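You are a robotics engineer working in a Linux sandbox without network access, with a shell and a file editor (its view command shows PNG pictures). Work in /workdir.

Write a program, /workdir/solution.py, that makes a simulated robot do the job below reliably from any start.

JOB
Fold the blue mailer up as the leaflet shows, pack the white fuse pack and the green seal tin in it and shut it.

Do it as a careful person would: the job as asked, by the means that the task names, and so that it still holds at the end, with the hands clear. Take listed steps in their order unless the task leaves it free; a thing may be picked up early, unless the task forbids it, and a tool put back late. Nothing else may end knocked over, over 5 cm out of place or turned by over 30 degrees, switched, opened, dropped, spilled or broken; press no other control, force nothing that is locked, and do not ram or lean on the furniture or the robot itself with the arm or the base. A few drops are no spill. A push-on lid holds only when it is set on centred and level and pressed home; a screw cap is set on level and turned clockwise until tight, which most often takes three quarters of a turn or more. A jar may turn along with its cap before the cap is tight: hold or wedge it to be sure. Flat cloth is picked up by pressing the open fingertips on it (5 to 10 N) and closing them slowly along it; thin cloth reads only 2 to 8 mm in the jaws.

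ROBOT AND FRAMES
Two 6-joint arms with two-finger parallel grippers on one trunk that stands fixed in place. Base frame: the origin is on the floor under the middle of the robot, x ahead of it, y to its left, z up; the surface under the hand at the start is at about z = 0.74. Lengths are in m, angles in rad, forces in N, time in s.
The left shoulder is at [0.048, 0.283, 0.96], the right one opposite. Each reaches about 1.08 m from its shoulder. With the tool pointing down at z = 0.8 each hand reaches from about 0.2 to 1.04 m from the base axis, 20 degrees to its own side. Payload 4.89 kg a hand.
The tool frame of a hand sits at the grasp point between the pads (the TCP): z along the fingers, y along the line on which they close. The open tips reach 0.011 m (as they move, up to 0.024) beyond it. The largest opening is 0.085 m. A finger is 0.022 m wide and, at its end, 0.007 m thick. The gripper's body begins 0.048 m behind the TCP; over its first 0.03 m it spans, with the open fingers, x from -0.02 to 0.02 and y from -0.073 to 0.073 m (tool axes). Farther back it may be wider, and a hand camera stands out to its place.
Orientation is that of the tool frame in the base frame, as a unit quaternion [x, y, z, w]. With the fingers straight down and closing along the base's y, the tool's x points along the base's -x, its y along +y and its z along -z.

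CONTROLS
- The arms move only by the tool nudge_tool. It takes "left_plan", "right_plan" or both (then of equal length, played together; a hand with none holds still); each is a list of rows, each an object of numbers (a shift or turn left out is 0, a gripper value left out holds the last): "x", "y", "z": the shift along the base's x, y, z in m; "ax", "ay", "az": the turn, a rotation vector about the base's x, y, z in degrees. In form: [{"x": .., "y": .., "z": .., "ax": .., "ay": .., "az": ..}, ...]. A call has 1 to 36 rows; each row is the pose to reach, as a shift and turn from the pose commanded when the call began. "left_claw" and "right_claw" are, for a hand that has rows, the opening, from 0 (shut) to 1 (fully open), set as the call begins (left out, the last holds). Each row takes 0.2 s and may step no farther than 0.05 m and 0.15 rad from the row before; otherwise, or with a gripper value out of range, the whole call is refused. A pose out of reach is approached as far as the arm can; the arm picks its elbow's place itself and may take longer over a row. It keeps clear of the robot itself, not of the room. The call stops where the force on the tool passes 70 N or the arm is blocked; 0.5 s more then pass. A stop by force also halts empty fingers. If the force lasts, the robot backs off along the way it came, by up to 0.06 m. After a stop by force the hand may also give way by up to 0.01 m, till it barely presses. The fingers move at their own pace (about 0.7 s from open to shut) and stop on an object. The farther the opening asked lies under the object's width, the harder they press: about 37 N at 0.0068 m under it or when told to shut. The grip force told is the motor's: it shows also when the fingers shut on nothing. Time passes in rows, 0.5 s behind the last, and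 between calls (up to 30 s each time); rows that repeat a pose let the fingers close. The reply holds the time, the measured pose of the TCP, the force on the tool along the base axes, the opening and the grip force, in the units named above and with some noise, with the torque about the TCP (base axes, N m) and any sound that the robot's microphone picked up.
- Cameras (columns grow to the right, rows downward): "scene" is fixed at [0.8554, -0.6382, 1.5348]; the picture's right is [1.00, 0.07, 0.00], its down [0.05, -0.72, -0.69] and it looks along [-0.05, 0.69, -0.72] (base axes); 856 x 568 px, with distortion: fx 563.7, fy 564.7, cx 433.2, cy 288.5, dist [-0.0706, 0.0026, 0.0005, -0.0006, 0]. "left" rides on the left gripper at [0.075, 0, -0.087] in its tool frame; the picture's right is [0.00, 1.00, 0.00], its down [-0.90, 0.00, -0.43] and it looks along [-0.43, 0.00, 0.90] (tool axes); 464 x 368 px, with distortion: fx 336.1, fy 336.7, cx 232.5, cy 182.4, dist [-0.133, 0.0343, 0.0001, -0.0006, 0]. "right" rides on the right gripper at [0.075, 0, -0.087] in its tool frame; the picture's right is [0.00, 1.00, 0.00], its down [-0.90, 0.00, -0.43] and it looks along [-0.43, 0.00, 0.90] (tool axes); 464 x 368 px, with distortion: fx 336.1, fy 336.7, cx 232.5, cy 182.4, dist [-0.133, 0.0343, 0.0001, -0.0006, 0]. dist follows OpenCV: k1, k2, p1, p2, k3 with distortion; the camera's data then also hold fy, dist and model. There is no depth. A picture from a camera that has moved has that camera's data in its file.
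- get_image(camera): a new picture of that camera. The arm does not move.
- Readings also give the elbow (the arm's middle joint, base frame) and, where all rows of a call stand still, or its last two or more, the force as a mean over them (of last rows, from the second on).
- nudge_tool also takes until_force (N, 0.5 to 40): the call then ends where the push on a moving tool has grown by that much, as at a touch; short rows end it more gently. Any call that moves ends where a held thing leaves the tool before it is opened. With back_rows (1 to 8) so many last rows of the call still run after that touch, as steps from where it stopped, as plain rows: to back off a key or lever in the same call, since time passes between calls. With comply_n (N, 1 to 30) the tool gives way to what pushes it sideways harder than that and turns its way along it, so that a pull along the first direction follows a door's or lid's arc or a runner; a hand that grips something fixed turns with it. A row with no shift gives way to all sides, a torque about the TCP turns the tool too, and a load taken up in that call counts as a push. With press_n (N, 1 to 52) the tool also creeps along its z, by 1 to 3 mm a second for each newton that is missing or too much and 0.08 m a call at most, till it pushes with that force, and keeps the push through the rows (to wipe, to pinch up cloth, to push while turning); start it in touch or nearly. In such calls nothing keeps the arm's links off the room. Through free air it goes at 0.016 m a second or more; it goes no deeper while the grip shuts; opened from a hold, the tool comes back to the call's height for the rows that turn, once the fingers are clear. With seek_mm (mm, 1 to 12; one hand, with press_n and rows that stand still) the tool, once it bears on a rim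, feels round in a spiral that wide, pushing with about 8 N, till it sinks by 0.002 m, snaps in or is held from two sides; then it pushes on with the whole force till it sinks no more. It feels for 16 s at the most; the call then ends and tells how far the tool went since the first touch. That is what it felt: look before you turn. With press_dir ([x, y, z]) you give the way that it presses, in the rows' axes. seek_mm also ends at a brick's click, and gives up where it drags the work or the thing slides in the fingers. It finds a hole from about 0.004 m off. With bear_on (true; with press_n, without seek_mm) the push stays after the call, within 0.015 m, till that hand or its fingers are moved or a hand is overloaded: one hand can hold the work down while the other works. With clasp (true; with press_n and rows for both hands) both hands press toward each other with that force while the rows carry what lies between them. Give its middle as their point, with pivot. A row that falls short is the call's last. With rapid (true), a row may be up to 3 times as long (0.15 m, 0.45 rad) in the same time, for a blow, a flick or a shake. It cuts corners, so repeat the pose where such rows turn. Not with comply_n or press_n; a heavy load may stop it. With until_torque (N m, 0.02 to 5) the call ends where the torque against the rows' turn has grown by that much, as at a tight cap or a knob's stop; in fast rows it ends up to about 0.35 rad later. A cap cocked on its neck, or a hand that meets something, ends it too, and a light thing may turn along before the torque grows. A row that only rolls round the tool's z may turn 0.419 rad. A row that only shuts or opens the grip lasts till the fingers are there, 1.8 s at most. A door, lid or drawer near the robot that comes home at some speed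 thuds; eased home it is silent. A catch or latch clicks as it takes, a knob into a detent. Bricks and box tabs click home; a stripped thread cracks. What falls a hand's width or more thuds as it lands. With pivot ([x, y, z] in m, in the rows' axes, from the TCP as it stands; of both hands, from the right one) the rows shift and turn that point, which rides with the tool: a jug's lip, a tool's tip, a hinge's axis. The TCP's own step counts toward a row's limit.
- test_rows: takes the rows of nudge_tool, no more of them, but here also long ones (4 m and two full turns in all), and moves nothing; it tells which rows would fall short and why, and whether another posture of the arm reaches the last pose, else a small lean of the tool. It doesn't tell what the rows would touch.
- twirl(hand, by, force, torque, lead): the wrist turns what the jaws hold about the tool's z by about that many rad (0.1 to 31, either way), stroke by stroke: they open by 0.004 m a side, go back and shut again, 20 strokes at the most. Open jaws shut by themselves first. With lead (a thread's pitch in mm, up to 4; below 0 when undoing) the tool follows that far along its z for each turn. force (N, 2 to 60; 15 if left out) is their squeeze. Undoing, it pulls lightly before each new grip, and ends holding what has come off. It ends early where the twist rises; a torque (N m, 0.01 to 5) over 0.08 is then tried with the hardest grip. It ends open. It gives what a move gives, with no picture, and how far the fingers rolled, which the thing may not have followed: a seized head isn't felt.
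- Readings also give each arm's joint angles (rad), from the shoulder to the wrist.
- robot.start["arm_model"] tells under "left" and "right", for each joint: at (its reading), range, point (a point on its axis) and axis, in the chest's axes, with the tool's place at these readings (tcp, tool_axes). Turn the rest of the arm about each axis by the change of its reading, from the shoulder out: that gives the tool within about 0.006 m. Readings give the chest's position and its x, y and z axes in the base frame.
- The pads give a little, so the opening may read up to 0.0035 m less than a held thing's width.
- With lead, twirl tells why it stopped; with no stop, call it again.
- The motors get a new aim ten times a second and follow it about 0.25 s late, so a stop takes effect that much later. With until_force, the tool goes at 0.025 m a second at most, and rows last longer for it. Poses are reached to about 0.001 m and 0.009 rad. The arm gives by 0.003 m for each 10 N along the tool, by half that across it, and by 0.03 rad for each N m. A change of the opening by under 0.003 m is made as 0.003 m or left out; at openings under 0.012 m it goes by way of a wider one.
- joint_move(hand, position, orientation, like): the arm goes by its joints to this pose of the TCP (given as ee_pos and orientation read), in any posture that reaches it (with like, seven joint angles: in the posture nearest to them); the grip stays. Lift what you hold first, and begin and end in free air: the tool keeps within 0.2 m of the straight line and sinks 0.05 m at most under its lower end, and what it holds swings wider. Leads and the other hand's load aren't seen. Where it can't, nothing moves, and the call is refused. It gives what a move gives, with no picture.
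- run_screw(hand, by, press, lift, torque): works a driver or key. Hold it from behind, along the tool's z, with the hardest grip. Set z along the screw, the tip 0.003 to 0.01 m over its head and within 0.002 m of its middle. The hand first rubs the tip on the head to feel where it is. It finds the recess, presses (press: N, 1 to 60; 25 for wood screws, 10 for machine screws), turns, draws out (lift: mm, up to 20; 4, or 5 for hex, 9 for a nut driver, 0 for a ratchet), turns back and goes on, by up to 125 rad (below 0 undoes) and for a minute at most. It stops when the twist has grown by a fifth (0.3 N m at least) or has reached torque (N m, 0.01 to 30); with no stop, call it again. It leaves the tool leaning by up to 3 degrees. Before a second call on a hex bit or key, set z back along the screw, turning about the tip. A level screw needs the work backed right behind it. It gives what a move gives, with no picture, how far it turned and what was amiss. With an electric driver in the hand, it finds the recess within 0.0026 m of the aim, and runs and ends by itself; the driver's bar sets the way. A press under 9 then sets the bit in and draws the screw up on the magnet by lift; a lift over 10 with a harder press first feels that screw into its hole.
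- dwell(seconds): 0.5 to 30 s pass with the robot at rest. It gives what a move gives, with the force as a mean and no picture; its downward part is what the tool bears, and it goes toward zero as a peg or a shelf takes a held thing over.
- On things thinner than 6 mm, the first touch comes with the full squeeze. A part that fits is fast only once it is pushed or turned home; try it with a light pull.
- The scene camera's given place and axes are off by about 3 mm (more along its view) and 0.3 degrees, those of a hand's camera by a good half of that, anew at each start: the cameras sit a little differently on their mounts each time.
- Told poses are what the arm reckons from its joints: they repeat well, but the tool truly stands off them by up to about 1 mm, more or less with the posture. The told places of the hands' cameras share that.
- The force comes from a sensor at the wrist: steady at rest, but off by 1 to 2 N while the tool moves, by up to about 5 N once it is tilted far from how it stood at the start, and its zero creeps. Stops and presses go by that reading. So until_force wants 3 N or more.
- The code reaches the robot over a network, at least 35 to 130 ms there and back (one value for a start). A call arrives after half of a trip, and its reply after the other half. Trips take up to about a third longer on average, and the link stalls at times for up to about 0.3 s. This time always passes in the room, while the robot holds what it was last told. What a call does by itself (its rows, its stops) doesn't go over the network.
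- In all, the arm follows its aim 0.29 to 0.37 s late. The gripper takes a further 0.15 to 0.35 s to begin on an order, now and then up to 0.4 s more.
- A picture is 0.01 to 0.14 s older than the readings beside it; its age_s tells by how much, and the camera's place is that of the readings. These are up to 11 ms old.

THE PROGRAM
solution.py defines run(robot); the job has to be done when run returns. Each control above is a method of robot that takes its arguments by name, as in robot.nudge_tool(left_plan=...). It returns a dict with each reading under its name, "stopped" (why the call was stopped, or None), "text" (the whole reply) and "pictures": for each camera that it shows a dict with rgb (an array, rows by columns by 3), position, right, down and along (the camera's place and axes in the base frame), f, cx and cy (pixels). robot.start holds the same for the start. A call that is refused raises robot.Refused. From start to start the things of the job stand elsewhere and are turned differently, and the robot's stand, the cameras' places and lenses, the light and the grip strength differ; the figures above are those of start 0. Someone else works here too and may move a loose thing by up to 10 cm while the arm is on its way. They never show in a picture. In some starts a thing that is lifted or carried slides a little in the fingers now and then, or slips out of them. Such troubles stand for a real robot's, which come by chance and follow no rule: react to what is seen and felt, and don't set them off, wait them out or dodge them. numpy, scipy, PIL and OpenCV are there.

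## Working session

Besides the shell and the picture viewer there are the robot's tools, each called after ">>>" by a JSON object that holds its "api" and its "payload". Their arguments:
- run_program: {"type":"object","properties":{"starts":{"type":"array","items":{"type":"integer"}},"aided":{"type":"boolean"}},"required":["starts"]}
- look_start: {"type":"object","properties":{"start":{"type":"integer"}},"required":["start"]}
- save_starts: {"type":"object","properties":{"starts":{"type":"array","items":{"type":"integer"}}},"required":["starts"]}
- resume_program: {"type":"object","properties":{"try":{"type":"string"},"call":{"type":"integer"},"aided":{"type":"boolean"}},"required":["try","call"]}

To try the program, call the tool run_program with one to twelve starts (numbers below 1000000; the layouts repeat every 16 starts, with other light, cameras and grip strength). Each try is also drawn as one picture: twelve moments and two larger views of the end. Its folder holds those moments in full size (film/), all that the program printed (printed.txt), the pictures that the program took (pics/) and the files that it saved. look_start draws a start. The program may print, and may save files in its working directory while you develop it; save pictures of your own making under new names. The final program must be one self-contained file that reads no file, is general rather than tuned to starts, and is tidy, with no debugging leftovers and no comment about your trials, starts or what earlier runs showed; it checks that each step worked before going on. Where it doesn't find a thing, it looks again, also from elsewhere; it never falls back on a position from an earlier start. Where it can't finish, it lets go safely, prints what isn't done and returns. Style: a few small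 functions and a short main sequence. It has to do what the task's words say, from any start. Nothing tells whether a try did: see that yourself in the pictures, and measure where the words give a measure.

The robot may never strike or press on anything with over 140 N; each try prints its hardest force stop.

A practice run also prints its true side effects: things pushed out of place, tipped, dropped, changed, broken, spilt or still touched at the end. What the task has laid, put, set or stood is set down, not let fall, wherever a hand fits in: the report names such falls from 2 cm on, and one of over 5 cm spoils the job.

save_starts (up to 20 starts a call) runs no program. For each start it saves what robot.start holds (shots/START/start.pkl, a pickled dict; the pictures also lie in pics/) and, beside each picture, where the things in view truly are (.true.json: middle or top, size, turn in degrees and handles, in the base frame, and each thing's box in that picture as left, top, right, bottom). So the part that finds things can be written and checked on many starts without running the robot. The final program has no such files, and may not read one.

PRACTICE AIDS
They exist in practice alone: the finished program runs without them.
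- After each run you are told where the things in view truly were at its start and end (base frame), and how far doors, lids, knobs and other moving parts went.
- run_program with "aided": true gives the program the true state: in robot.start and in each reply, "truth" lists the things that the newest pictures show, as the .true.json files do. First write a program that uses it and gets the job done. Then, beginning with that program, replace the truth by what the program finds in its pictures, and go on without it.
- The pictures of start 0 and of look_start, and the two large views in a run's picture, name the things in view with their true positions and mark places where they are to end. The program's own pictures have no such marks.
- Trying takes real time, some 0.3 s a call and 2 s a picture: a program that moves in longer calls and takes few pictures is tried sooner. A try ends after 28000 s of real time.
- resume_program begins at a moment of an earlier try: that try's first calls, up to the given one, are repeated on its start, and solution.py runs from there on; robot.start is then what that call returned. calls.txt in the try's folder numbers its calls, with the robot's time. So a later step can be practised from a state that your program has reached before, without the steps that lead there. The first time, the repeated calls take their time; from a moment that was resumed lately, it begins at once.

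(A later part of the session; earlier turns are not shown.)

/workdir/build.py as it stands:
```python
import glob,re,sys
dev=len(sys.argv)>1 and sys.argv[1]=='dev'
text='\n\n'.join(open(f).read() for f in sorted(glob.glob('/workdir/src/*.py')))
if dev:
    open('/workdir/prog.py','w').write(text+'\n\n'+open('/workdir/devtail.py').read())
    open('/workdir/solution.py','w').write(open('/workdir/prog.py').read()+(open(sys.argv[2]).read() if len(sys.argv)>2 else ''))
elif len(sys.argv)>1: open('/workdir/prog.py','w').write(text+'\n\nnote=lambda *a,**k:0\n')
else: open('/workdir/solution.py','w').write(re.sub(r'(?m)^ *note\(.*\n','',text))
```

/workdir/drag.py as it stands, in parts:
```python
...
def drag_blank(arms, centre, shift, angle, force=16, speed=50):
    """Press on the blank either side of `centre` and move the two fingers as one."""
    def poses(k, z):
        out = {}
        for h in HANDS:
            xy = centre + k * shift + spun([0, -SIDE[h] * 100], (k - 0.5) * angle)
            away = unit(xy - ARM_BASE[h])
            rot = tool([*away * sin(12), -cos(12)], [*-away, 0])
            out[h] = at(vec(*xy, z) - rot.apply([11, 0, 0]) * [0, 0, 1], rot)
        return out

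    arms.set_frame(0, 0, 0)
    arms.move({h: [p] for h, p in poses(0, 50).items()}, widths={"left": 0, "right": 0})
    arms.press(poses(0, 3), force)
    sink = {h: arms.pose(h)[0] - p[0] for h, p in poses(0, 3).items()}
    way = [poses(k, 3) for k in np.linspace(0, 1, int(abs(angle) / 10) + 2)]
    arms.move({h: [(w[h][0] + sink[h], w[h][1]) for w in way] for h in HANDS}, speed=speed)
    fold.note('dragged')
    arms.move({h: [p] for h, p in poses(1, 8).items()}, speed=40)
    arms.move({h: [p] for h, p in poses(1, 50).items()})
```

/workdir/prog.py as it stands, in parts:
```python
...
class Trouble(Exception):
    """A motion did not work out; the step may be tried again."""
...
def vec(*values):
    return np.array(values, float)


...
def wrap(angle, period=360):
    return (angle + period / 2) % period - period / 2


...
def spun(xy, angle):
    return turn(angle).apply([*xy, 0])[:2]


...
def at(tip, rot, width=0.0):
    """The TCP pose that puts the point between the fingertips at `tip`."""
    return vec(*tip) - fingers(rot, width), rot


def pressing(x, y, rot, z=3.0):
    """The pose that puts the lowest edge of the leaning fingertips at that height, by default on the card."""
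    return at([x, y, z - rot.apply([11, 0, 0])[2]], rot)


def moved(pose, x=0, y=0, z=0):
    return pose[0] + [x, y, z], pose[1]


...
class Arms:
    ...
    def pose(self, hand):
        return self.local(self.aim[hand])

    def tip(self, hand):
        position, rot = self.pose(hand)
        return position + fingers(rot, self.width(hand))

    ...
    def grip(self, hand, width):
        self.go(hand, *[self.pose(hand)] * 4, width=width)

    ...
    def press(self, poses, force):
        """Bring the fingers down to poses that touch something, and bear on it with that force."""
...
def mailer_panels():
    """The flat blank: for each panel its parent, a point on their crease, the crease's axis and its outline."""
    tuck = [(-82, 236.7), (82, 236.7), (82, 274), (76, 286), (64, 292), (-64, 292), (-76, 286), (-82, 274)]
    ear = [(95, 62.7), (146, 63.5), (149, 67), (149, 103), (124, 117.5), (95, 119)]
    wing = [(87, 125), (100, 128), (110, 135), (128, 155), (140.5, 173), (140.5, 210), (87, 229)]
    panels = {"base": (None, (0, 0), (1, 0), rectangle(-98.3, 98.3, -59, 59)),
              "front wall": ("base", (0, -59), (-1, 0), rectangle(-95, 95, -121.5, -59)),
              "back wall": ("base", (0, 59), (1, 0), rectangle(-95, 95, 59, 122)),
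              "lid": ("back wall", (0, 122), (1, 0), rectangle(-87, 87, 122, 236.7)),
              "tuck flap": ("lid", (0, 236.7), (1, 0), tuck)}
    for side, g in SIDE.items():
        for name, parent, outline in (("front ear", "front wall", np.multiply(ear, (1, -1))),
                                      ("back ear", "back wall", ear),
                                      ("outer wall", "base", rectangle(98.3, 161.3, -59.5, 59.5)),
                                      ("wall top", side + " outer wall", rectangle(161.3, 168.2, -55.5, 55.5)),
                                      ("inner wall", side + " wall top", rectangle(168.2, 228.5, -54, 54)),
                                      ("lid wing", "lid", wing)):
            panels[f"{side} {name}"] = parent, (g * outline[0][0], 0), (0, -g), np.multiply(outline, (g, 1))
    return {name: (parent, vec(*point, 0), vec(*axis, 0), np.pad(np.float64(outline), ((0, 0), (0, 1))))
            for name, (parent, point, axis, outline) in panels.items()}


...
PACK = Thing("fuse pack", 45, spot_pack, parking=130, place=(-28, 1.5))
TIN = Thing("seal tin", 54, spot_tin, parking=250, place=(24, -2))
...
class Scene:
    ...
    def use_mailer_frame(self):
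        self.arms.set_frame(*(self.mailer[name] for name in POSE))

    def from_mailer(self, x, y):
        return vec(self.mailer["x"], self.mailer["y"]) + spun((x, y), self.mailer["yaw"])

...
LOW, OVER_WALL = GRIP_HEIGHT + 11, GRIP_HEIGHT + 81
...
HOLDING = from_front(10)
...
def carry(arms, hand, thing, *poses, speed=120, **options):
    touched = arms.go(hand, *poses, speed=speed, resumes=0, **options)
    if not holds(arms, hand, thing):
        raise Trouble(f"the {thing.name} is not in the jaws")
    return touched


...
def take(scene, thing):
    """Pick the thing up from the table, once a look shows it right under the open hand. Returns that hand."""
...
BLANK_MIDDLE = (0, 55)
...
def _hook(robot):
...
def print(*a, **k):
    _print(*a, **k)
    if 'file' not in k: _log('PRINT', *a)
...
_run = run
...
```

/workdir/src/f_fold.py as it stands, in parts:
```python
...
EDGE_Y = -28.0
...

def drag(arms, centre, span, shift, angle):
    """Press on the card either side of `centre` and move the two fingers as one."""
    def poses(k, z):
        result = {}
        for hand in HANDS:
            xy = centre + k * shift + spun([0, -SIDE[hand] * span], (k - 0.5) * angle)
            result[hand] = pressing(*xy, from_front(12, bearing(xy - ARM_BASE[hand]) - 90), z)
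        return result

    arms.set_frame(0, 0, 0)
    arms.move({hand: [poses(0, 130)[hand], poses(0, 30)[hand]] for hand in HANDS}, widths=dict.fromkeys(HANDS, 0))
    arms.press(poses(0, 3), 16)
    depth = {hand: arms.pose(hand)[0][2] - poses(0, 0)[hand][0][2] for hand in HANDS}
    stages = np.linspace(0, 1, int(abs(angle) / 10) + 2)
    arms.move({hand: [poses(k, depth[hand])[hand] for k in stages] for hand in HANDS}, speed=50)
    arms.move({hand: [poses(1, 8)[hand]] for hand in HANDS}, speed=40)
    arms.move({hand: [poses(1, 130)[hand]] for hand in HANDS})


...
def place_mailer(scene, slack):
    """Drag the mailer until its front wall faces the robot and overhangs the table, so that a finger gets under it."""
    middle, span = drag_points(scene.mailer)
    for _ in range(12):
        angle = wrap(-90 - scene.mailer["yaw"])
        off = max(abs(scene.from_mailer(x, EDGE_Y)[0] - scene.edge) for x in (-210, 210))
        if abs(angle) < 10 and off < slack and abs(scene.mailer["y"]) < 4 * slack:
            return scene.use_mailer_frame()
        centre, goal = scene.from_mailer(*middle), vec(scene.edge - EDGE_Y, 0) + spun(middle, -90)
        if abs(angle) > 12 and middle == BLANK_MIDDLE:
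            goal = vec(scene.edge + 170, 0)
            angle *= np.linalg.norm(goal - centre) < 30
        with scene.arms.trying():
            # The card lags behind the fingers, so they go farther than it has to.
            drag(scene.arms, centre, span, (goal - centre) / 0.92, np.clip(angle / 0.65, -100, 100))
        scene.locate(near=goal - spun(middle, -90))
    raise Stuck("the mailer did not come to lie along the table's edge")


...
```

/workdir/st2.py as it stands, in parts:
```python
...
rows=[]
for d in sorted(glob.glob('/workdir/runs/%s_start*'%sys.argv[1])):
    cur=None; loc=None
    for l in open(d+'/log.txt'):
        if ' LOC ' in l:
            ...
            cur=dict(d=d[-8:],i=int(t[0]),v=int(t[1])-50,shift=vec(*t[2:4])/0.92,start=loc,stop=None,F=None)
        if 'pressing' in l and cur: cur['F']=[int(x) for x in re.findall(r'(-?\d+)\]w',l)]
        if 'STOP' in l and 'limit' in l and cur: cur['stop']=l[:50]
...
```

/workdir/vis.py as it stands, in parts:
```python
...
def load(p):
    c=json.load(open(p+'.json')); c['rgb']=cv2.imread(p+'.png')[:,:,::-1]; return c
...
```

```bash
cd /workdir
cat > st3.py <<'EOF'
import sys,re,glob
import numpy as np
from prog import *
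rows=[]
for d in sorted(glob.glob('/workdir/runs/%s_start*'%sys.argv[1])):
    cur=None; loc=None
    for l in open(d+'/log.txt'):
        if ' LOC ' in l:
            loc=np.array(l.split('LOC')[1].split('err')[0].strip(' []').split(),float)
            if cur: cur['end']=loc; rows.append(cur); cur=None
        if 'STROKE' in l:
            t=l.split('STROKE')[1].replace('[',' ').replace(']',' ').split()
            cur=dict(d=d[-8:],i=int(t[0]),shift=vec(*t[2:4])/float(sys.argv[2]),angle=np.clip(float(t[4])/.65,-100,100),start=loc,stop=None,F=None)
        if 'pressing' in l and cur: cur['F']=[int(x) for x in re.findall(r'(-?\d+)\]w',l)]
        if 'STOP' in l and 'limit' in l and cur: cur['stop']=1
rows=[r for r in rows if not r['stop']]
mid=lambda s:s[:2]+spun(BLANK_MIDDLE,s[2])
T=[r for r in rows if abs(r['angle'])<19 and np.linalg.norm(r['shift'])>30]; R=[r for r in rows if abs(r['angle'])>=19]
print(len(rows),'diag',sum(27<r['start'][2]%90<53 for r in rows))
if rows[0]['F']: F=np.array([r['F'] for r in rows]); print('F',F.mean(0),F.min(),F.max())
fol=np.array([(mid(r['end'])-mid(r['start']))@r['shift']/(r['shift']@r['shift']) for r in T]); print('follow',len(T),fol.mean().round(2),fol.std().round(2),fol.min().round(2))
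rr=np.array([wrap(r['end'][2]-r['start'][2])/r['angle'] for r in R]); print('rot',len(R),rr.mean().round(2),rr.std().round(2),rr.min().round(2))
print([(round(r['angle']),round(x,2),int(np.linalg.norm(mid(r['end'])-mid(r['start'])-.8*r['shift']))) for r,x in zip(R,rr)][:30])
EOF
python3 st3.py 056 0.85 | sed 's/np.float64//g'; python3 st3.py 054 0.92 | sed 's/np.float64//g'; for d in runs/048_* runs/041_*; do echo $d $(awk '/STEP 1/{f=1} /B=/{exit} f&&/LOC/{n++} END{print n}' $d/log.txt); done | tr '\n' ' '
```

```text
228 diag 183
F [6.3 5.9] 4 9
follow 164 0.78 0.04 0.69
rot 63 0.45 0.13 0.24
[(100, (0.56), 11), (55, (0.58), 8), (-100, (0.58), 17), (-52, (0.48), 17), (-100, (0.35), 15), (-82, (0.32), 11), (-42, (0.36), 6), (-100, (0.73), 14), (-27, (0.55), 4), (100, (0.56), 9), (56, (0.61), 12), (-100, (0.66), 12), (-36, (0.6), 4), (-100, (0.35), 31), (-83, (0.31), 14), (-43, (0.46), 18), (100, (0.38), 21), (77, (0.28), 10), (44, (0.26), 9), (26, (0.33), 12), (-100, (0.5), 20), (-62, (0.55), 13), (-100, (0.38), 9), (-79, (0.3), 19), (-43, (0.33), 4), (-21, (0.38), 8), (-100, (0.62), 17), (-40, (0.57), 5), (100, (0.56), 17), (50, (0.6), 6)]
209 diag 79
follow 180 0.82 0.05 0.73
rot 26 0.67 0.1 0.47
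[(74, (0.83), 27), (55, (0.64), 20), (42, (0.58), 13), (58, (0.77), 24), (50, (0.69), 7), (64, (0.79), 18), (68, (0.65), 12), (71, (0.8), 14), (69, (0.63), 10), (38, (0.63), 7), (55, (0.68), 8), (61, (0.79), 21), (69, (0.81), 18), (67, (0.76), 4), (75, (0.58), 18), (60, (0.49), 17), (40, (0.7), 14), (72, (0.63), 13), (72, (0.74), 12), (36, (0.58), 15), (40, (0.52), 12), (36, (0.61), 12), (69, (0.47), 20), (35, (0.74), 9), (62, (0.64), 11), (49, (0.71), 11)]
runs/048_start18 3 runs/048_start21 3 runs/048_start26 6 runs/048_start27 3 runs/048_start28 3 runs/048_start29 1 runs/048_start30 4 runs/048_start31 2 runs/041_start16 5 runs/041_start17 5 runs/041_start19 3 runs/041_start20 3 runs/041_start22 6 runs/041_start23 3 runs/041_start24 3 runs/041_start25 5 
```

```bash
cd /workdir; python3 - <<'EOF'
p='src/f_fold.py'; s=open(p).read()
s=s.replace('def drag(arms, centre, span, shift, angle):','def drag(arms, centre, span, shift, angle, force):')
s=s.replace('arms.press(poses(0, 3), 16)','arms.press(poses(0, 3), force)')
s=s.replace('''    for _ in range(12):
        angle = wrap''','''    for _ in range(20):
        angle = wrap''')
s=s.replace('''        centre, goal = scene.from_mailer(*middle), vec(scene.edge - EDGE_Y, 0) + spun(middle, -90)
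        if abs(angle) > 12 and middle == BLANK_MIDDLE:
            goal = vec(scene.edge + 170, 0)
''','''        centre, goal, force = scene.from_mailer(*middle), vec(scene.edge - EDGE_Y, 0) + spun(middle, -90), 16
        if abs(angle) > 12 and middle == BLANK_MIDDLE:
            # A blank that lies askew is first taken to where it has room, and turned there under a light touch.
            goal, force = vec(scene.edge + 170, 0), 8
''')
s=s.replace('np.clip(angle / 0.65, -100, 100))','np.clip(angle / 0.6, -100, 100), force)')
open(p,'w').write(s)
EOF
sed -n 34,56p src/f_fold.py
python3 build.py dev && python3 smoke.py 2>&1 | tail -5 | cut -c1-200
cat > snip.py <<'EOF'

_bring = bring
_PLANS = {125: [(255, LOW), (None, OVER_WALL)], 71: [(170, 55)], -66: [(112, OVER_WALL)], -49: [(62, OVER_WALL)], 140: [(140, OVER_WALL)], 27: [(88, OVER_WALL)]}
_faults = {}
def bring(scene, thing):
    if not _faults[thing]: return _bring(scene, thing)
    fx, fz = _faults[thing].pop(0)
    arms, hand = scene.arms, take(scene, thing)
    scene.use_mailer_frame()
    (x, y, _), g = arms.tip(hand), np.sign(arms.tip(hand)[0])
    fx = g * thing.place[0] if fx is None else fx
    way = [p for p in [(g * 255, min(y, 60), LOW), (g * 185, -12, LOW), (g * 160, -12, OVER_WALL)] if g * p[0] > fx] + [(g * fx, -12, fz)]
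    carry(arms, hand, thing, moved(arms.pose(hand), x=g * max(0, 255 - g * x)), *[at(p, HOLDING, thing.width) for p in way])
    arms.grip(hand, thing.width + 6); arms.grip(hand, 0)
    raise Trouble(f'INJECTED drop of {thing.name} at {fx} {fz}')
def run(robot):
    tr = robot.start['truth']; tr = tr if isinstance(tr, list) else tr['things']
    yaw = next(t['yaw'] for t in tr if t['name'] == 'blue mailer')
    plan = _PLANS[min(_PLANS, key=lambda k: abs(k - yaw))]
    _faults.update({PACK: list(plan), TIN: list(plan)})
    _hook(robot); _run(robot)
EOF
python3 build.py dev snip.py && python3 -c "import solution"; python3 - <<'EOF'
import json,glob
for s in (0,1,2,3,6,14):
    r=[]
    for f in sorted(glob.glob(f'/workdir/shots/{s}/pics/*.true.json')):
        t=json.load(open(f)); t=t if isinstance(t,list) else t['things']
        r+=[x['yaw'] for x in t if x['name']=='blue mailer']
    print(s,r)
EOF
```

```text
def place_mailer(scene, slack):
    """Drag the mailer until its front wall faces the robot and overhangs the table, so that a finger gets under it."""
    middle, span = drag_points(scene.mailer)
    for _ in range(20):
        angle = wrap(-90 - scene.mailer["yaw"])
        off = max(abs(scene.from_mailer(x, EDGE_Y)[0] - scene.edge) for x in (-210, 210))
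        if abs(angle) < 10 and off < slack and abs(scene.mailer["y"]) < 4 * slack:
            return scene.use_mailer_frame()
        centre, goal, force = scene.from_mailer(*middle), vec(scene.edge - EDGE_Y, 0) + spun(middle, -90), 16
        if abs(angle) > 12 and middle == BLANK_MIDDLE:
            # A blank that lies askew is first taken to where it has room, and turned there under a light touch.
            goal, force = vec(scene.edge + 170, 0), 8
            angle *= np.linalg.norm(goal - centre) < 30
        with scene.arms.trying():
            # The card lags behind the fingers, so they go farther than it has to.
            drag(scene.arms, centre, span, (goal - centre) / 0.92, np.clip(angle / 0.6, -100, 100), force)
        scene.locate(near=goal - spun(middle, -90))
    raise Stuck("the mailer did not come to lie along the table's edge")


# ---------------------------------------------------------------- folding the box

def on_wall(end, angle, x, up, out):
350    shut l[ 0  0 24]w60 r[-1  0  2]w39
358 LOC [705.5   1.  -88.9] err None ag 1.00 lid=96 tuck=82   t=587.1099999999404
358        {} {}
358 PRINT The mailer is folded, packed and shut.
The mailer is folded, packed and shut.
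0 [125.0, 125.0, 125.0]
1 [71.0, 71.0, 71.0]
2 [-66.0, -66.0, -66.0]
3 [-49.0, -49.0, -49.0]
6 [140.0, 140.0, 140.0]
14 [27.0, 27.0, 27.0]
```

>>> {"api": "run_program", "payload": {"starts": [32,33,34,35,38,46], "aided": true}}

```text
start 32: the program ran to its end; ended at 900 s after 450 calls; force stops 0; side effects: kit fuses was dropped, not set down; kit seals was dropped, not set down; white fuse pack was let fall 7 cm into its place; green seal tin was let fall 8 cm into its place; picture: runs/057_start32/film.png
truly, at the start (base frame, m): blue mailer middle [0.848, 0.099, 0.741], turned 125.0 degrees; white fuse pack middle [0.86, 0.373, 0.749], turned 157.0 degrees; blue mailer inside top [0.844, 0.097, 0.743], turned 125.0 degrees; green seal tin middle [0.828, -0.282, 0.749], turned -148.0 degrees
truly, at the end (base frame, m): blue mailer right wall top middle [0.726, -0.098, 0.804], turned to 90.7 degrees (shut 90.0, open 0.0); blue mailer left wall top middle [0.733, 0.092, 0.805], turned to 84.7 degrees (shut 90.0, open 0.0); blue mailer right lid wing middle [0.727, -0.091, 0.779], turned to 89.0 degrees (shut 90.0, open 0.0); blue mailer right outer wall middle [0.726, -0.102, 0.773], turned to 89.6 degrees (shut 90.0, open 0.0); blue mailer right inner wall middle [0.726, -0.095, 0.773], turned to 88.6 degrees (shut 90.0, open 0.0); blue mailer left lid wing middle [0.733, 0.084, 0.779], turned to 89.1 degrees (shut 90.0, open 0.0); blue mailer left outer wall middle [0.733, 0.095, 0.773], turned to 89.6 degrees (shut 90.0, open 0.0); blue mailer left inner wall middle [0.733, 0.088, 0.774], turned to 94.6 degrees (shut 90.0, open 0.0); blue mailer lid middle [0.73, -0.003, 0.802], turned to 91.1 degrees (shut 90.0, open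 0.0); blue mailer front wall middle [0.67, -0.001, 0.773], turned to 89.2 degrees (shut 90.0, open 0.0); blue mailer tuck flap middle [0.673, -0.001, 0.772], turned to 88.5 degrees (shut 90.0, open 0.0); blue mailer back wall middle [0.788, -0.005, 0.773], turned to 91.2 degrees (shut 90.0, open 0.0)
truly, parts that move: blue mailer right inner wall turns from 90 (shut) to 0 (open) degrees: 0 at the start, 0 to 108 on the way, 88.6 at the end; blue mailer right wall top turns from 90 (shut) to 0 (open) degrees: 0 at the start, -0.6 to 99.3 on the way, 90.7 at the end; blue mailer right outer wall turns from 90 (shut) to 0 (open) degrees: -0 at the start, -0 to 90.4 on the way, 89.6 at the end; blue mailer right back ear turns from 90 (shut) to 0 (open) degrees: 0 at the start, -37 to 159.1 on the way, 89.5 at the end; blue mailer right front ear turns from 90 (shut) to 0 (open) degrees: -0 at the start, -43.7 to 158.5 on the way, 89.5 at the end; blue mailer right lid wing turns from 90 (shut) to 0 (open) degrees: 0 at the start, -7.5 to 150.1 on the way, 89 at the end; blue mailer left lid wing turns from 90 (shut) to 0 (open) degrees: 0 at the start, 0 to 148.5 on the way, 89.1 at the end; blue mailer front wall turns from 90 (shut) to 0 (open) degrees: 0 at the start, -1 to 150.8 on the way, 89.2 at the end
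Backing off: INJECTED drop of fuse pack at 255 15.5
Backing off: INJECTED drop of fuse pack at 28.0 85.5
Backing off: INJECTED drop of seal tin at 255 15.5
Backing off: INJECTED drop of seal tin at 24.0 85.5
The mailer is folded, packed and shut.

start 33: the program ran to its end; ended at 695 s after 379 calls; force stops 0; side effects: green seal tin was let fall 4 cm into its place; picture: runs/057_start33/film.png
truly, at the start (base frame, m): blue mailer middle [0.876, -0.017, 0.741], turned 71.0 degrees; white fuse pack middle [0.774, 0.336, 0.749], turned 82.0 degrees; blue mailer inside top [0.872, -0.016, 0.743], turned 71.0 degrees; green seal tin middle [0.655, -0.207, 0.749], turned 48.0 degrees; blue mailer left lid wing middle [0.67, -0.065, 0.741], turned to 0.0 degrees (shut 90.0, open 0.0); blue mailer left back ear middle [0.753, -0.104, 0.741], turned to 0.0 degrees (shut 90.0, open 0.0); blue mailer left inner wall middle [0.812, -0.206, 0.741], turned to 0.0 degrees (shut 90.0, open 0.0); blue mailer right lid wing middle [0.74, 0.145, 0.741], turned to 0.0 degrees (shut 90.0, open 0.0); blue mailer left wall top middle [0.823, -0.174, 0.741], turned to 0.0 degrees (shut 90.0, open 0.0); blue mailer left outer wall middle [0.834, -0.141, 0.741], turned to -0.0 degrees (shut 90.0, open 0.0); blue mailer right back ear middle [0.83, 0.126, 0.741], turned to 0.0 degrees (shut 90.0, open 0.0); blue mailer tuck flap middle [0.625, 0.067, 0.741], turned to -0.0 degrees (shut 90.0, open 0.0); blue mailer lid middle [0.706, 0.04, 0.741], turned to -0.0 degrees (shut 90.0, open 0.0); blue mailer back wall middle [0.79, 0.011, 0.741], turned to -0.0 degrees (shut 90.0, open 0.0); blue mailer right inner wall middle [0.939, 0.171, 0.741], turned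 to 0.0 degrees (shut 90.0, open 0.0); blue mailer left front ear middle [0.922, -0.161, 0.741], turned to -0.0 degrees (shut 90.0, open 0.0)
truly, at the end (base frame, m): blue mailer middle [0.705, -0.005, 0.741], turned -89.0 degrees; white fuse pack middle [0.706, 0.046, 0.752], turned 2.0 degrees; blue mailer inside top [0.709, -0.005, 0.743], turned -89.0 degrees; green seal tin middle [0.705, -0.161, 0.749], turned 107.0 degrees; blue mailer left lid wing middle [0.765, 0.106, 0.863], turned to 0.3 degrees (shut 90.0, open 0.0); blue mailer right lid wing middle [0.767, -0.115, 0.863], turned to -0.5 degrees (shut 90.0, open 0.0); blue mailer tuck flap middle [0.767, -0.004, 0.947], turned to 0.2 degrees (shut 90.0, open 0.0); blue mailer left wall top middle [0.704, 0.09, 0.805], turned to 86.9 degrees (shut 90.0, open 0.0); blue mailer right wall top middle [0.706, -0.1, 0.805], turned to 85.2 degrees (shut 90.0, open 0.0); blue mailer left front ear middle [0.671, 0.09, 0.772], turned to 89.5 degrees (shut 90.0, open 0.0); blue mailer left outer wall middle [0.704, 0.094, 0.773], turned to 89.6 degrees (shut 90.0, open 0.0); blue mailer right outer wall middle [0.706, -0.103, 0.773], turned to 89.6 degrees (shut 90.0, open 0.0); blue mailer left inner wall middle [0.704, 0.086, 0.774], turned to 92.4 degrees (shut 90.0, open 0.0); blue mailer right inner wall middle [0.706, -0.096, 0.774], turned to 94.1 degrees (shut 90.0, open 0.0); blue mailer lid middle [0.766, -0.004, 0.862], turned to -0.3 degrees (shut 90.0, open 0.0); blue mailer left back ear middle [0.737, 0.09, 0.772], turned to 89.5 degrees (shut 90.0, open 0.0)
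truly, parts that move: blue mailer left lid wing turns from 90 (shut) to 0 (open) degrees: 0 at the start, 0 to 0.4 on the way, 0.3 at the end; blue mailer left back ear turns from 90 (shut) to 0 (open) degrees: 0 at the start, -38.8 to 155.9 on the way, 89.5 at the end; blue mailer left inner wall turns from 90 (shut) to 0 (open) degrees: 0 at the start, 0 to 108.1 on the way, 92.4 at the end; blue mailer right lid wing turns from 90 (shut) to 0 (open) degrees: 0 at the start, -7.6 to 13.5 on the way, -0.5 at the end; blue mailer left wall top turns from 90 (shut) to 0 (open) degrees: 0 at the start, 0 to 99.5 on the way, 86.9 at the end; blue mailer left outer wall turns from 90 (shut) to 0 (open) degrees: -0 at the start, -0 to 90.4 on the way, 89.6 at the end; blue mailer right back ear turns from 90 (shut) to 0 (open) degrees: 0 at the start, -38.8 to 158.4 on the way, 89.5 at the end; blue mailer tuck flap turns from 90 (shut) to 0 (open) degrees: -0 at the start, -0 to 0.3 on the way, 0.2 at the end
Backing off: INJECTED drop of fuse pack at 170 55
Backing off: INJECTED drop of seal tin at 170 55
Backing off: the fingers came down on something at the seal tin
Backing off: the fingers came down on something at the seal tin
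Backing off: the fingers came down on something at the seal tin
Backing off: the fingers came down on something at the seal tin
Stopped: the seal tin is not in the mailer. Not done: pack the fuse pack and the seal tin; fold the wings and the tuck flap; shut the lid

start 34: the program ran to its end; ended at 539 s after 278 calls; force stops 0; side effects: kit fuses was dropped, not set down; white fuse pack was let fall 8 cm into its place; picture: runs/057_start34/film.png
truly, at the start (base frame, m): blue mailer middle [0.76, 0.046, 0.741], turned -66.0 degrees; white fuse pack middle [0.774, 0.35, 0.749], turned 48.0 degrees; blue mailer inside top [0.764, 0.048, 0.743], turned -66.0 degrees; green seal tin middle [0.8, -0.289, 0.749], turned 148.0 degrees; blue mailer left inner wall middle [0.679, 0.228, 0.741], turned to 0.0 degrees (shut 90.0, open 0.0); blue mailer left wall top middle [0.693, 0.197, 0.741], turned to 0.0 degrees (shut 90.0, open 0.0); blue mailer left outer wall middle [0.707, 0.165, 0.741], turned to -0.0 degrees (shut 90.0, open 0.0); blue mailer left front ear middle [0.629, 0.121, 0.741], turned to -0.0 degrees (shut 90.0, open 0.0); blue mailer right front ear middle [0.728, -0.101, 0.741], turned to -0.0 degrees (shut 90.0, open 0.0); blue mailer left back ear middle [0.792, 0.194, 0.741], turned to 0.0 degrees (shut 90.0, open 0.0); blue mailer right inner wall middle [0.841, -0.135, 0.741], turned to 0.0 degrees (shut 90.0, open 0.0); blue mailer right wall top middle [0.827, -0.104, 0.741], turned to 0.0 degrees (shut 90.0, open 0.0); blue mailer right outer wall middle [0.813, -0.072, 0.741], turned to -0.0 degrees (shut 90.0, open 0.0); blue mailer front wall middle [0.678, 0.01, 0.741], turned to 0.0 degrees (shut 90.0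, open 0.0); blue mailer left lid wing middle [0.879, 0.221, 0.741], turned to 0.0 degrees (shut 90.0, open 0.0); blue mailer back wall middle [0.843, 0.084, 0.741], turned to -0.0 degrees (shut 90.0, open 0.0)
truly, at the end (base frame, m): blue mailer middle [0.722, -0.001, 0.741], turned -89.0 degrees; white fuse pack middle [0.709, 0.146, 0.749], turned 1.0 degrees; green seal tin middle [0.88, -0.4, 0.749], turned 148.0 degrees; blue mailer right lid wing middle [0.785, -0.111, 0.863], turned to -0.4 degrees (shut 90.0, open 0.0); blue mailer tuck flap middle [0.784, 0.0, 0.947], turned to 0.0 degrees (shut 90.0, open 0.0)
truly, parts that move: blue mailer left inner wall turns from 90 (shut) to 0 (open) degrees: 0 at the start, 0 to 108.1 on the way, 88.3 at the end; blue mailer left wall top turns from 90 (shut) to 0 (open) degrees: 0 at the start, 0 to 98.5 on the way, 91.1 at the end; blue mailer left outer wall turns from 90 (shut) to 0 (open) degrees: -0 at the start, -0 to 90.2 on the way, 89.6 at the end; blue mailer left front ear turns from 90 (shut) to 0 (open) degrees: -0 at the start, -42.7 to 155.1 on the way, 89.5 at the end; blue mailer right front ear turns from 90 (shut) to 0 (open) degrees: -0 at the start, -42.7 to 158.8 on the way, 89.5 at the end; blue mailer left back ear turns from 90 (shut) to 0 (open) degrees: 0 at the start, -36.4 to 156.8 on the way, 89.5 at the end; blue mailer right inner wall turns from 90 (shut) to 0 (open) degrees: 0 at the start, 0 to 107.3 on the way, 90.4 at the end; blue mailer right wall top turns from 90 (shut) to 0 (open) degrees: 0 at the start, 0 to 99.4 on the way, 88.9 at the end
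Backing off: INJECTED drop of fuse pack at 112 85.5
Stopped: the fuse pack is not to be seen. Not done: pack the fuse pack and the seal tin; fold the wings and the tuck flap; shut the lid

start 35: the program ran to its end; ended at 847 s after 431 calls; force stops 0; side effects: kit fuses was dropped, not set down; kit seals was dropped, not set down; white fuse pack was let fall 8 cm into its place; green seal tin was let fall 8 cm into its place; picture: runs/057_start35/film.png
truly, at the start (base frame, m): blue mailer middle [0.762, -0.128, 0.741], turned -49.0 degrees; white fuse pack middle [0.778, 0.302, 0.749], turned 98.0 degrees; blue mailer inside top [0.765, -0.125, 0.743], turned -49.0 degrees; green seal tin middle [0.804, -0.399, 0.749], turned -124.0 degrees; blue mailer right front ear middle [0.775, -0.277, 0.741], turned to -0.0 degrees (shut 90.0, open 0.0); blue mailer left inner wall middle [0.631, 0.022, 0.741], turned to 0.0 degrees (shut 90.0, open 0.0); blue mailer front wall middle [0.694, -0.187, 0.741], turned to 0.0 degrees (shut 90.0, open 0.0); blue mailer left wall top middle [0.653, -0.004, 0.741], turned to 0.0 degrees (shut 90.0, open 0.0); blue mailer left back ear middle [0.749, 0.022, 0.741], turned to 0.0 degrees (shut 90.0, open 0.0); blue mailer left outer wall middle [0.676, -0.03, 0.741], turned to -0.0 degrees (shut 90.0, open 0.0); blue mailer right outer wall middle [0.848, -0.225, 0.741], turned to -0.0 degrees (shut 90.0, open 0.0); blue mailer right wall top middle [0.871, -0.251, 0.741], turned to 0.0 degrees (shut 90.0, open 0.0); blue mailer right inner wall middle [0.893, -0.277, 0.741], turned to 0.0 degrees (shut 90.0, open 0.0); blue mailer left lid wing middle [0.825, 0.074, 0.741], turned to 0.0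 degrees (shut 90.0, open 0.0); blue mailer left front ear middle [0.615, -0.095, 0.741], turned to -0.0 degrees (shut 90.0, open 0.0); blue mailer back wall middle [0.83, -0.068, 0.741], turned to -0.0 degrees (shut 90.0, open 0.0)
truly, at the end (base frame, m): blue mailer middle [0.71, 0.007, 0.741], turned -90.0 degrees; white fuse pack middle [0.703, 0.061, 0.752], turned -178.0 degrees; green seal tin middle [0.708, -0.045, 0.752], turned -133.0 degrees; blue mailer left wall top middle [0.709, 0.102, 0.804], turned to 92.3 degrees (shut 90.0, open 0.0); blue mailer right wall top middle [0.711, -0.089, 0.805], turned to 87.2 degrees (shut 90.0, open 0.0); blue mailer left lid wing middle [0.707, 0.094, 0.789], turned to 88.8 degrees (shut 90.0, open 0.0); blue mailer right lid wing middle [0.708, -0.081, 0.789], turned to 88.1 degrees (shut 90.0, open 0.0); blue mailer left outer wall middle [0.709, 0.105, 0.773], turned to 89.6 degrees (shut 90.0, open 0.0); blue mailer right outer wall middle [0.711, -0.092, 0.773], turned to 89.6 degrees (shut 90.0, open 0.0); blue mailer left inner wall middle [0.71, 0.098, 0.773], turned to 87.0 degrees (shut 90.0, open 0.0); blue mailer right inner wall middle [0.711, -0.085, 0.774], turned to 93.0 degrees (shut 90.0, open 0.0); blue mailer lid middle [0.711, 0.007, 0.812], turned to 81.6 degrees (shut 90.0, open 0.0); blue mailer tuck flap middle [0.654, 0.006, 0.791], turned to 97.0 degrees (shut 90.0, open 0.0); blue mailer front wall middle [0.651, 0.006, 0.773], turned to 89.3 degrees (shut 90.0, open 0.0); blue mailer back wall middle [0.768, 0.007, 0.773], turned to 91.2 degrees (shut 90.0, open 0.0)
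truly, parts that move: blue mailer right front ear turns from 90 (shut) to 0 (open) degrees: -0 at the start, -41.8 to 157.3 on the way, 89.5 at the end; blue mailer left inner wall turns from 90 (shut) to 0 (open) degrees: 0 at the start, 0 to 109 on the way, 87 at the end; blue mailer front wall turns from 90 (shut) to 0 (open) degrees: 0 at the start, -1.1 to 150.3 on the way, 89.3 at the end; blue mailer left wall top turns from 90 (shut) to 0 (open) degrees: 0 at the start, 0 to 99.4 on the way, 92.3 at the end; blue mailer left back ear turns from 90 (shut) to 0 (open) degrees: 0 at the start, -38.1 to 156.8 on the way, 89.5 at the end; blue mailer left outer wall turns from 90 (shut) to 0 (open) degrees: -0 at the start, -0 to 90.4 on the way, 89.6 at the end; blue mailer right outer wall turns from 90 (shut) to 0 (open) degrees: -0 at the start, -0 to 90.4 on the way, 89.6 at the end; blue mailer right wall top turns from 90 (shut) to 0 (open) degrees: 0 at the start, 0 to 99.3 on the way, 87.2 at the end
Backing off: INJECTED drop of fuse pack at 62 85.5
Backing off: the fingers came down on something at the fuse pack
Backing off: the fingers came down on something at the fuse pack
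Backing off: the fingers came down on something at the fuse pack
Backing off: the fingers came down on something at the fuse pack
Backing off: INJECTED drop of seal tin at 62 85.5
Backing off: the fingers came down on something at the seal tin
Backing off: the fingers came down on something at the seal tin
Backing off: the fingers came down on something at the seal tin
Backing off: the fingers came down on something at the seal tin
The mailer is folded, packed and shut.

start 38: the program ran to its end; ended at 894 s after 468 calls; force stops 0; side effects: kit seals was dropped, not set down; green seal tin was let fall 7 cm into its place; picture: runs/057_start38/film.png
truly, at the start (base frame, m): blue mailer middle [0.814, -0.127, 0.741], turned 140.0 degrees; white fuse pack middle [0.825, 0.283, 0.749], turned 8.0 degrees; blue mailer inside top [0.811, -0.13, 0.743], turned 140.0 degrees; green seal tin middle [0.652, -0.491, 0.749], turned 42.0 degrees; blue mailer right inner wall middle [0.661, 0.002, 0.741], turned to 0.0 degrees (shut 90.0, open 0.0); blue mailer right wall top middle [0.688, -0.02, 0.741], turned to 0.0 degrees (shut 90.0, open 0.0); blue mailer right outer wall middle [0.714, -0.043, 0.741], turned to -0.0 degrees (shut 90.0, open 0.0); blue mailer tuck flap middle [0.643, -0.329, 0.741], turned to -0.0 degrees (shut 90.0, open 0.0); blue mailer right front ear middle [0.778, 0.02, 0.741], turned to -0.0 degrees (shut 90.0, open 0.0); blue mailer right back ear middle [0.663, -0.117, 0.741], turned to 0.0 degrees (shut 90.0, open 0.0); blue mailer lid middle [0.698, -0.264, 0.741], turned to -0.0 degrees (shut 90.0, open 0.0); blue mailer left lid wing middle [0.782, -0.336, 0.741], turned to 0.0 degrees (shut 90.0, open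 0.0); blue mailer right lid wing middle [0.613, -0.193, 0.741], turned to 0.0 degrees (shut 90.0, open 0.0); blue mailer back wall middle [0.755, -0.196, 0.741], turned to -0.0 degrees (shut 90.0, open 0.0)
truly, at the end (base frame, m): blue mailer middle [0.757, -0.098, 0.832], turned -87.0 degrees; white fuse pack middle [0.765, -0.133, 0.773], turned 3.0 degrees; blue mailer inside top [0.761, -0.099, 0.832], turned -87.0 degrees; green seal tin middle [0.768, -0.207, 0.749], turned 56.0 degrees; blue mailer left lid wing middle [0.818, -0.165, 0.98], turned to 0.8 degrees (shut 90.0, open 0.0); blue mailer left wall top middle [0.758, -0.12, 0.944], turned to 88.8 degrees (shut 90.0, open 0.0); blue mailer tuck flap middle [0.821, -0.285, 0.91], turned to 0.3 degrees (shut 90.0, open 0.0); blue mailer left outer wall middle [0.757, -0.089, 0.935], turned to 89.6 degrees (shut 90.0, open 0.0); blue mailer left inner wall middle [0.757, -0.093, 0.928], turned to 90.6 degrees (shut 90.0, open 0.0); blue mailer lid middle [0.82, -0.206, 0.878], turned to 1.5 degrees (shut 90.0, open 0.0); blue mailer front wall middle [0.699, -0.129, 0.844], turned to 89.5 degrees (shut 90.0, open 0.0); blue mailer back wall middle [0.818, -0.124, 0.844], turned to 90.0 degrees (shut 90.0, open 0.0); blue mailer right wall top middle [0.762, -0.192, 0.768], turned to 87.1 degrees (shut 90.0, open 0.0); blue mailer right lid wing middle [0.822, -0.249, 0.776], turned to -0.1 degrees (shut 90.0, open 0.0); blue mailer right inner wall middle [0.76, -0.162, 0.759], turned to 93.2 degrees (shut 90.0, open 0.0); blue mailer right outer wall middle [0.76, -0.164, 0.753], turned to 89.6 degrees (shut 90.0, open 0.0)
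truly, parts that move: blue mailer right inner wall turns from 90 (shut) to 0 (open) degrees: 0 at the start, 0 to 108.6 on the way, 93.2 at the end; blue mailer right wall top turns from 90 (shut) to 0 (open) degrees: 0 at the start, 0 to 99.4 on the way, 87.1 at the end; blue mailer right outer wall turns from 90 (shut) to 0 (open) degrees: -0 at the start, -0 to 90.4 on the way, 89.6 at the end; blue mailer tuck flap turns from 90 (shut) to 0 (open) degrees: -0 at the start, -0 to 0.4 on the way, 0.3 at the end; blue mailer right front ear turns from 90 (shut) to 0 (open) degrees: -0 at the start, -33.5 to 157.4 on the way, 89.5 at the end; blue mailer right back ear turns from 90 (shut) to 0 (open) degrees: 0 at the start, -33.4 to 159.3 on the way, 89.5 at the end; blue mailer lid turns from 90 (shut) to 0 (open) degrees: -0 at the start, -9.7 to 7.4 on the way, 1.5 at the end; blue mailer left lid wing turns from 90 (shut) to 0 (open) degrees: 0 at the start, -0.1 to 4 on the way, 0.8 at the end
Backing off: INJECTED drop of fuse pack at 140 85.5
Backing off: the fingers came down on something at the fuse pack
Backing off: the fingers came down on something at the fuse pack
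Backing off: the fuse pack is not in the jaws
Backing off: INJECTED drop of seal tin at 140 85.5
Backing off: the fingers came down on something at the seal tin
Backing off: the fingers came down on something at the seal tin
Backing off: the fingers came down on something at the seal tin
Backing off: right hand out of reach, approached as far as the arm can
Backing off: right hand out of reach, approached as far as the arm can
Backing off: right hand out of reach, approached as far as the arm can
Backing off: a finger came down on the card's edge
Backing off: a finger came down on the card's edge
Backing off: a finger came down on the card's edge
Stopped: the left lid wing did not stay in place. Not done: fold the wings and the tuck flap; shut the lid

start 46: the program ran to its end; ended at 839 s after 392 calls; force stops 0; side effects: kit seals was dropped, not set down; green seal tin was let fall 8 cm into its place; picture: runs/057_start46/film.png
truly, at the start (base frame, m): blue mailer middle [0.791, -0.071, 0.741], turned 27.0 degrees; white fuse pack middle [0.986, 0.371, 0.749], turned -4.0 degrees; blue mailer inside top [0.789, -0.068, 0.743], turned 27.0 degrees; green seal tin middle [0.72, -0.294, 0.749], turned 106.0 degrees; blue mailer left inner wall middle [0.614, -0.163, 0.741], turned to 0.0 degrees (shut 90.0, open 0.0); blue mailer left front ear middle [0.724, -0.206, 0.741], turned to -0.0 degrees (shut 90.0, open 0.0); blue mailer left wall top middle [0.644, -0.147, 0.741], turned to -0.0 degrees (shut 90.0, open 0.0); blue mailer left outer wall middle [0.675, -0.131, 0.741], turned to -0.0 degrees (shut 90.0, open 0.0); blue mailer left back ear middle [0.642, -0.048, 0.741], turned to 0.0 degrees (shut 90.0, open 0.0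); blue mailer front wall middle [0.832, -0.152, 0.741], turned to 0.0 degrees (shut 90.0, open 0.0)
truly, at the end (base frame, m): blue mailer left wall top middle [0.713, 0.095, 0.805], turned to 88.3 degrees (shut 90.0, open 0.0); blue mailer right wall top middle [0.714, -0.095, 0.805], turned to 90.2 degrees (shut 90.0, open 0.0); blue mailer left lid wing middle [0.714, 0.087, 0.779], turned to 89.1 degrees (shut 90.0, open 0.0); blue mailer right lid wing middle [0.715, -0.087, 0.779], turned to 89.0 degrees (shut 90.0, open 0.0); blue mailer left outer wall middle [0.713, 0.098, 0.773], turned to 89.6 degrees (shut 90.0, open 0.0); blue mailer right outer wall middle [0.714, -0.099, 0.773], turned to 89.6 degrees (shut 90.0, open 0.0); blue mailer left inner wall middle [0.713, 0.091, 0.774], turned to 91.1 degrees (shut 90.0, open 0.0); blue mailer right inner wall middle [0.714, -0.091, 0.773], turned to 89.1 degrees (shut 90.0, open 0.0); blue mailer lid middle [0.714, 0.0, 0.802], turned to 91.1 degrees (shut 90.0, open 0.0); blue mailer front wall middle [0.654, 0.0, 0.773], turned to 89.2 degrees (shut 90.0, open 0.0); blue mailer tuck flap middle [0.657, 0.0, 0.772], turned to 88.5 degrees (shut 90.0, open 0.0); blue mailer back wall middle [0.772, 0.0, 0.773], turned to 91.2 degrees (shut 90.0, open 0.0)
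truly, parts that move: blue mailer left inner wall turns from 90 (shut) to 0 (open) degrees: 0 at the start, 0 to 108.4 on the way, 91.1 at the end; blue mailer left front ear turns from 90 (shut) to 0 (open) degrees: -0 at the start, -40.6 to 157.1 on the way, 89.5 at the end; blue mailer left wall top turns from 90 (shut) to 0 (open) degrees: -0 at the start, -0 to 99.5 on the way, 88.3 at the end; blue mailer left outer wall turns from 90 (shut) to 0 (open) degrees: -0 at the start, -0 to 90.4 on the way, 89.6 at the end; blue mailer left back ear turns from 90 (shut) to 0 (open) degrees: 0 at the start, -38.1 to 157.7 on the way, 89.5 at the end; blue mailer front wall turns from 90 (shut) to 0 (open) degrees: 0 at the start, -0.8 to 150 on the way, 89.2 at the end; blue mailer tuck flap turns from 90 (shut) to 0 (open) degrees: -0 at the start, -0 to 116.1 on the way, 88.5 at the end; blue mailer right lid wing turns from 90 (shut) to 0 (open) degrees: 0 at the start, -7.9 to 146.8 on the way, 89 at the end
Backing off: stopped in row 16 (left hand): the held thing left the tool; the commanded pose is now the measured one
Backing off: INJECTED drop of seal tin at 88 85.5
The mailer is folded, packed and shut.
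```

```bash
cd /workdir
for s in 34 35 46; do echo == $s; awk '/STEP 4/{f=1} f' runs/057_start$s/log.txt | grep -vE "key |over |   69 " | cut -c1-135 | head -48; done
```

```text
== 34
239 STEP 4 pack the fuse pack and the seal tin
241    saw fuse pack [759.5 401.    0. ] err (array([0.5, 1. ]), 9, 0)
243    saw fuse pack [759.8 400.6  -1. ] err (array([0.8, 0.6]), 9, 0)
249 PRINT Backing off: INJECTED drop of fuse pack at 112 85.5
278 PRINT Stopped: the fuse pack is not to be seen. Not done: pack the fuse pack and the seal tin; fold the wings and the tuck flap; sh
== 35
227 STEP 4 pack the fuse pack and the seal tin
229    saw fuse pack [710.  401.9 177.6] err (array([1. , 1.9]), 9, 0)
231    saw fuse pack [710.8 400.5 178.7] err (array([1.8, 0.5]), 9, 0)
237 PRINT Backing off: INJECTED drop of fuse pack at 62 85.5
242    saw fuse pack [ 697.4   54.9 -177.7] err (array([1.4, 0.9]), 12, 0)
245 LOC [705.3  -0.2 -88.2] err [ 2.3 -0.2 -0.2] ag 0.89    t=502.5
248 PRINT Backing off: the fingers came down on something at the fuse pack
253    saw fuse pack [ 697.5   55.  -178.4] err (array([1.5, 1. ]), 12, 0)
256 LOC [705.3   0.  -88.3] err [ 2.3  0.  -0.3] ag 0.89    t=517.9
259 PRINT Backing off: the fingers came down on something at the fuse pack
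264    saw fuse pack [ 697.5   53.9 -177.2] err (array([ 1.5, -0.1]), 12, 0)
267 LOC [705.3   0.  -88.4] err [ 2.3  0.  -0.4] ag 0.89    t=534.3
270 PRINT Backing off: the fingers came down on something at the fuse pack
275    saw fuse pack [ 697.4   53.2 -176.4] err (array([ 1.4, -0.8]), 12, 0)
278 LOC [705.4  -0.4 -88.5] err [ 2.4 -0.4 -0.5] ag 0.89    t=550.2
281 PRINT Backing off: the fingers came down on something at the fuse pack
286    saw fuse pack [ 697.8   53.6 -176.2] err (array([ 1.8, -0.4]), 12, 0)
289 LOC [705.7  -0.5 -88.7] err [ 1.7 -0.5 -0.7] ag 0.89    t=566.5
291    saw seal tin [ 804.  -400.6    0. ] err (array([-0. , -1.6]), 9, 0)
293    saw seal tin [ 803.8 -400.3    0. ] err (array([-0.2, -1.3]), 9, 0)
298    HEARD thud
299 PRINT Backing off: INJECTED drop of seal tin at 62 85.5
304    saw seal tin [695.9 -63.9   0. ] err (array([ 1.9, -0.9]), 12, 0)
307 LOC [705.7  -0.4 -88.6] err [ 1.7 -0.4 -0.6] ag 0.88    t=597.1
310 PRINT Backing off: the fingers came down on something at the seal tin
315    saw seal tin [695.5 -62.3   0. ] err (array([ 1.5, -1.3]), 12, 0)
318 LOC [705.6   0.8 -88.8] err [ 2.6 -1.2  0.2] ag 0.88    t=613.3
321 PRINT Backing off: the fingers came down on something at the seal tin
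326    saw seal tin [695.5 -61.4   0. ] err (array([ 1.5, -1.4]), 12, 0)
329 LOC [705.5   1.5 -88.8] err [ 2.5 -0.5  0.2] ag 0.88    t=629.5
332 PRINT Backing off: the fingers came down on something at the seal tin
337    saw seal tin [695.7 -59.3   0. ] err (array([ 1.7, -1.3]), 12, 0)
340 LOC [705.8   3.9 -89.1] err [ 1.8 -0.1 -0.1] ag 0.89    t=645.6
343 PRINT Backing off: the fingers came down on something at the seal tin
348    saw seal tin [695.2 -57.6   0. ] err (array([ 1.2, -0.6]), 12, 0)
351 LOC [706.    5.5 -89.1] err [ 2.  -0.5 -0.1] ag 0.89    t=661.4
351 STEP 5 fold the wings and the tuck flap
368 LOC [709.6   5.8 -89.6] err [ 2.6 -0.2 -0.6] ag 0.86 Rw=91(87) lid=-1(-1)   t=703.9
385 LOC [711.6   5.8 -89.7] err [ 2.6 -1.2  0.3] ag 0.87 Lw=92(89) lid=-1(-1)   t=746.7
402    STOP stopped in row 4 (left hand): the held thing left the tool; the commanded pose is now the measured one l[ 1 -1  0]w60 r[ 0 
407 LOC [712.9   6.2 -89.4] err [ 2.9 -0.8 -0.4] ag 0.84 tuck=49(51) lid=25(24)   t=795.4
407 STEP 6 shut the lid
419    STOP stopped in row 2 (right hand): the held thing left the tool; the commanded pose is now the measured one l[0 0 3]w60 r[-3  0
422    shut l[-2  0 21]w62 r[13  0 26]w44
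426    STOP stopped in row 4 (left hand): the held thing left the tool; the commanded pose is now the measured one l[ 0 -1 -1]w60 r[0 1
431 LOC [711.4   5.5 -89.8] err [ 1.4 -1.5  0.2] ag 0.89 lid=91(82) tuck=94   t=846.9
431 PRINT The mailer is folded, packed and shut.
== 46
253 STEP 4 pack the fuse pack and the seal tin
255    saw fuse pack [710.5 399.5  -0. ] err (array([ 0.5, -0.5]), 9, 0)
257    saw fuse pack [710.5 399.5   0. ] err (array([ 0.5, -0.5]), 9, 0)
261    STOP stopped in row 16 (left hand): the held thing left the tool; the commanded pose is now the measured one l[0 2 0]w3 r[ 1  0 
261 PRINT Backing off: stopped in row 16 (left hand): the held thing left the tool; the commanded pose is now the measured one
266    saw fuse pack [694.5 177.6   0.2] err (array([ 0.5, -0.4]), 9, 0)
269 LOC [707.2  -0.9 -89.9] err [ 3.2 -0.9  0.1] ag 0.96    t=568.0
271    saw fuse pack [695.1 178.3   0.5] err (array([1.1, 0.3]), 9, 0)
273    saw fuse pack [695.  177.3  -0.7] err (array([ 1. , -0.7]), 9, 0)
280    lowered to [-27.8   1.9  18.8] l[0 1 1]w45 r[ 1  0 -1]w0
285    saw fuse pack [708.   25.8   0.1] err (array([-0. , -1.2]), 12, 0)
285    fuse pack in mailer at [-26.7   0.8  89.9] l[-1  1  0]w0 r[ 1  0 -1]w0
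288 LOC [707.2  -0.8 -89.9] err [ 3.2 -0.8  0.1] ag 0.86    t=600.4
294    saw fuse pack [707.5  49.    0.1] err (array([-0.5, -1. ]), 12, 0)
294    fuse pack in mailer at [-49.8   0.4  90. ] l[-1  1  0]w0 r[ 1  0 -1]w0
297    saw seal tin [ 830.  -400.5    0. ] err (array([-0. , -1.5]), 9, 0)
299    saw seal tin [ 829.7 -400.2    0. ] err (array([-0.3, -1.2]), 9, 0)
305 PRINT Backing off: INJECTED drop of seal tin at 88 85.5
310    saw seal tin [696.5 -42.5   0. ] err (array([ 1.5, -0.5]), 12, 180)
313 LOC [707.6  -0.7 -90.1] err [ 3.6 -1.7 -0.1] ag 0.85    t=644.3
313 STEP 5 fold the wings and the tuck flap
330 LOC [712.1  -0.3 -90.1] err [ 3.1 -1.3 -0.1] ag 0.84 Rw=88(86) lid=-1(-1)   t=689.0
347 LOC [714.6  -0.7 -90. ] err [ 3.6 -1.7 -0. ] ag 0.83 Lw=92(89) lid=-1(-2)   t=733.5
364    STOP stopped in row 4 (left hand): the held thing left the tool; the commanded pose is now the measured one l[-1  1 -1]w58 r[ 0 
369 LOC [716.5  -0.9 -89.3] err [ 3.5 -0.9  0.7] ag 0.80 tuck=51(53) lid=24(23)   t=786.5
369 STEP 6 shut the lid
383    shut l[-3  1 19]w62 r[ 1 -1  2]w39
387    STOP stopped in row 4 (left hand): the held thing left the tool; the commanded pose is now the measured one l[-1  0 -1]w60 r[0 0
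392 LOC [715.7  -1.  -89.8] err [ 1.7 -1.   0.2] ag 0.87 lid=94 tuck=93   t=839.0
392 PRINT The mailer is folded, packed and shut.
```

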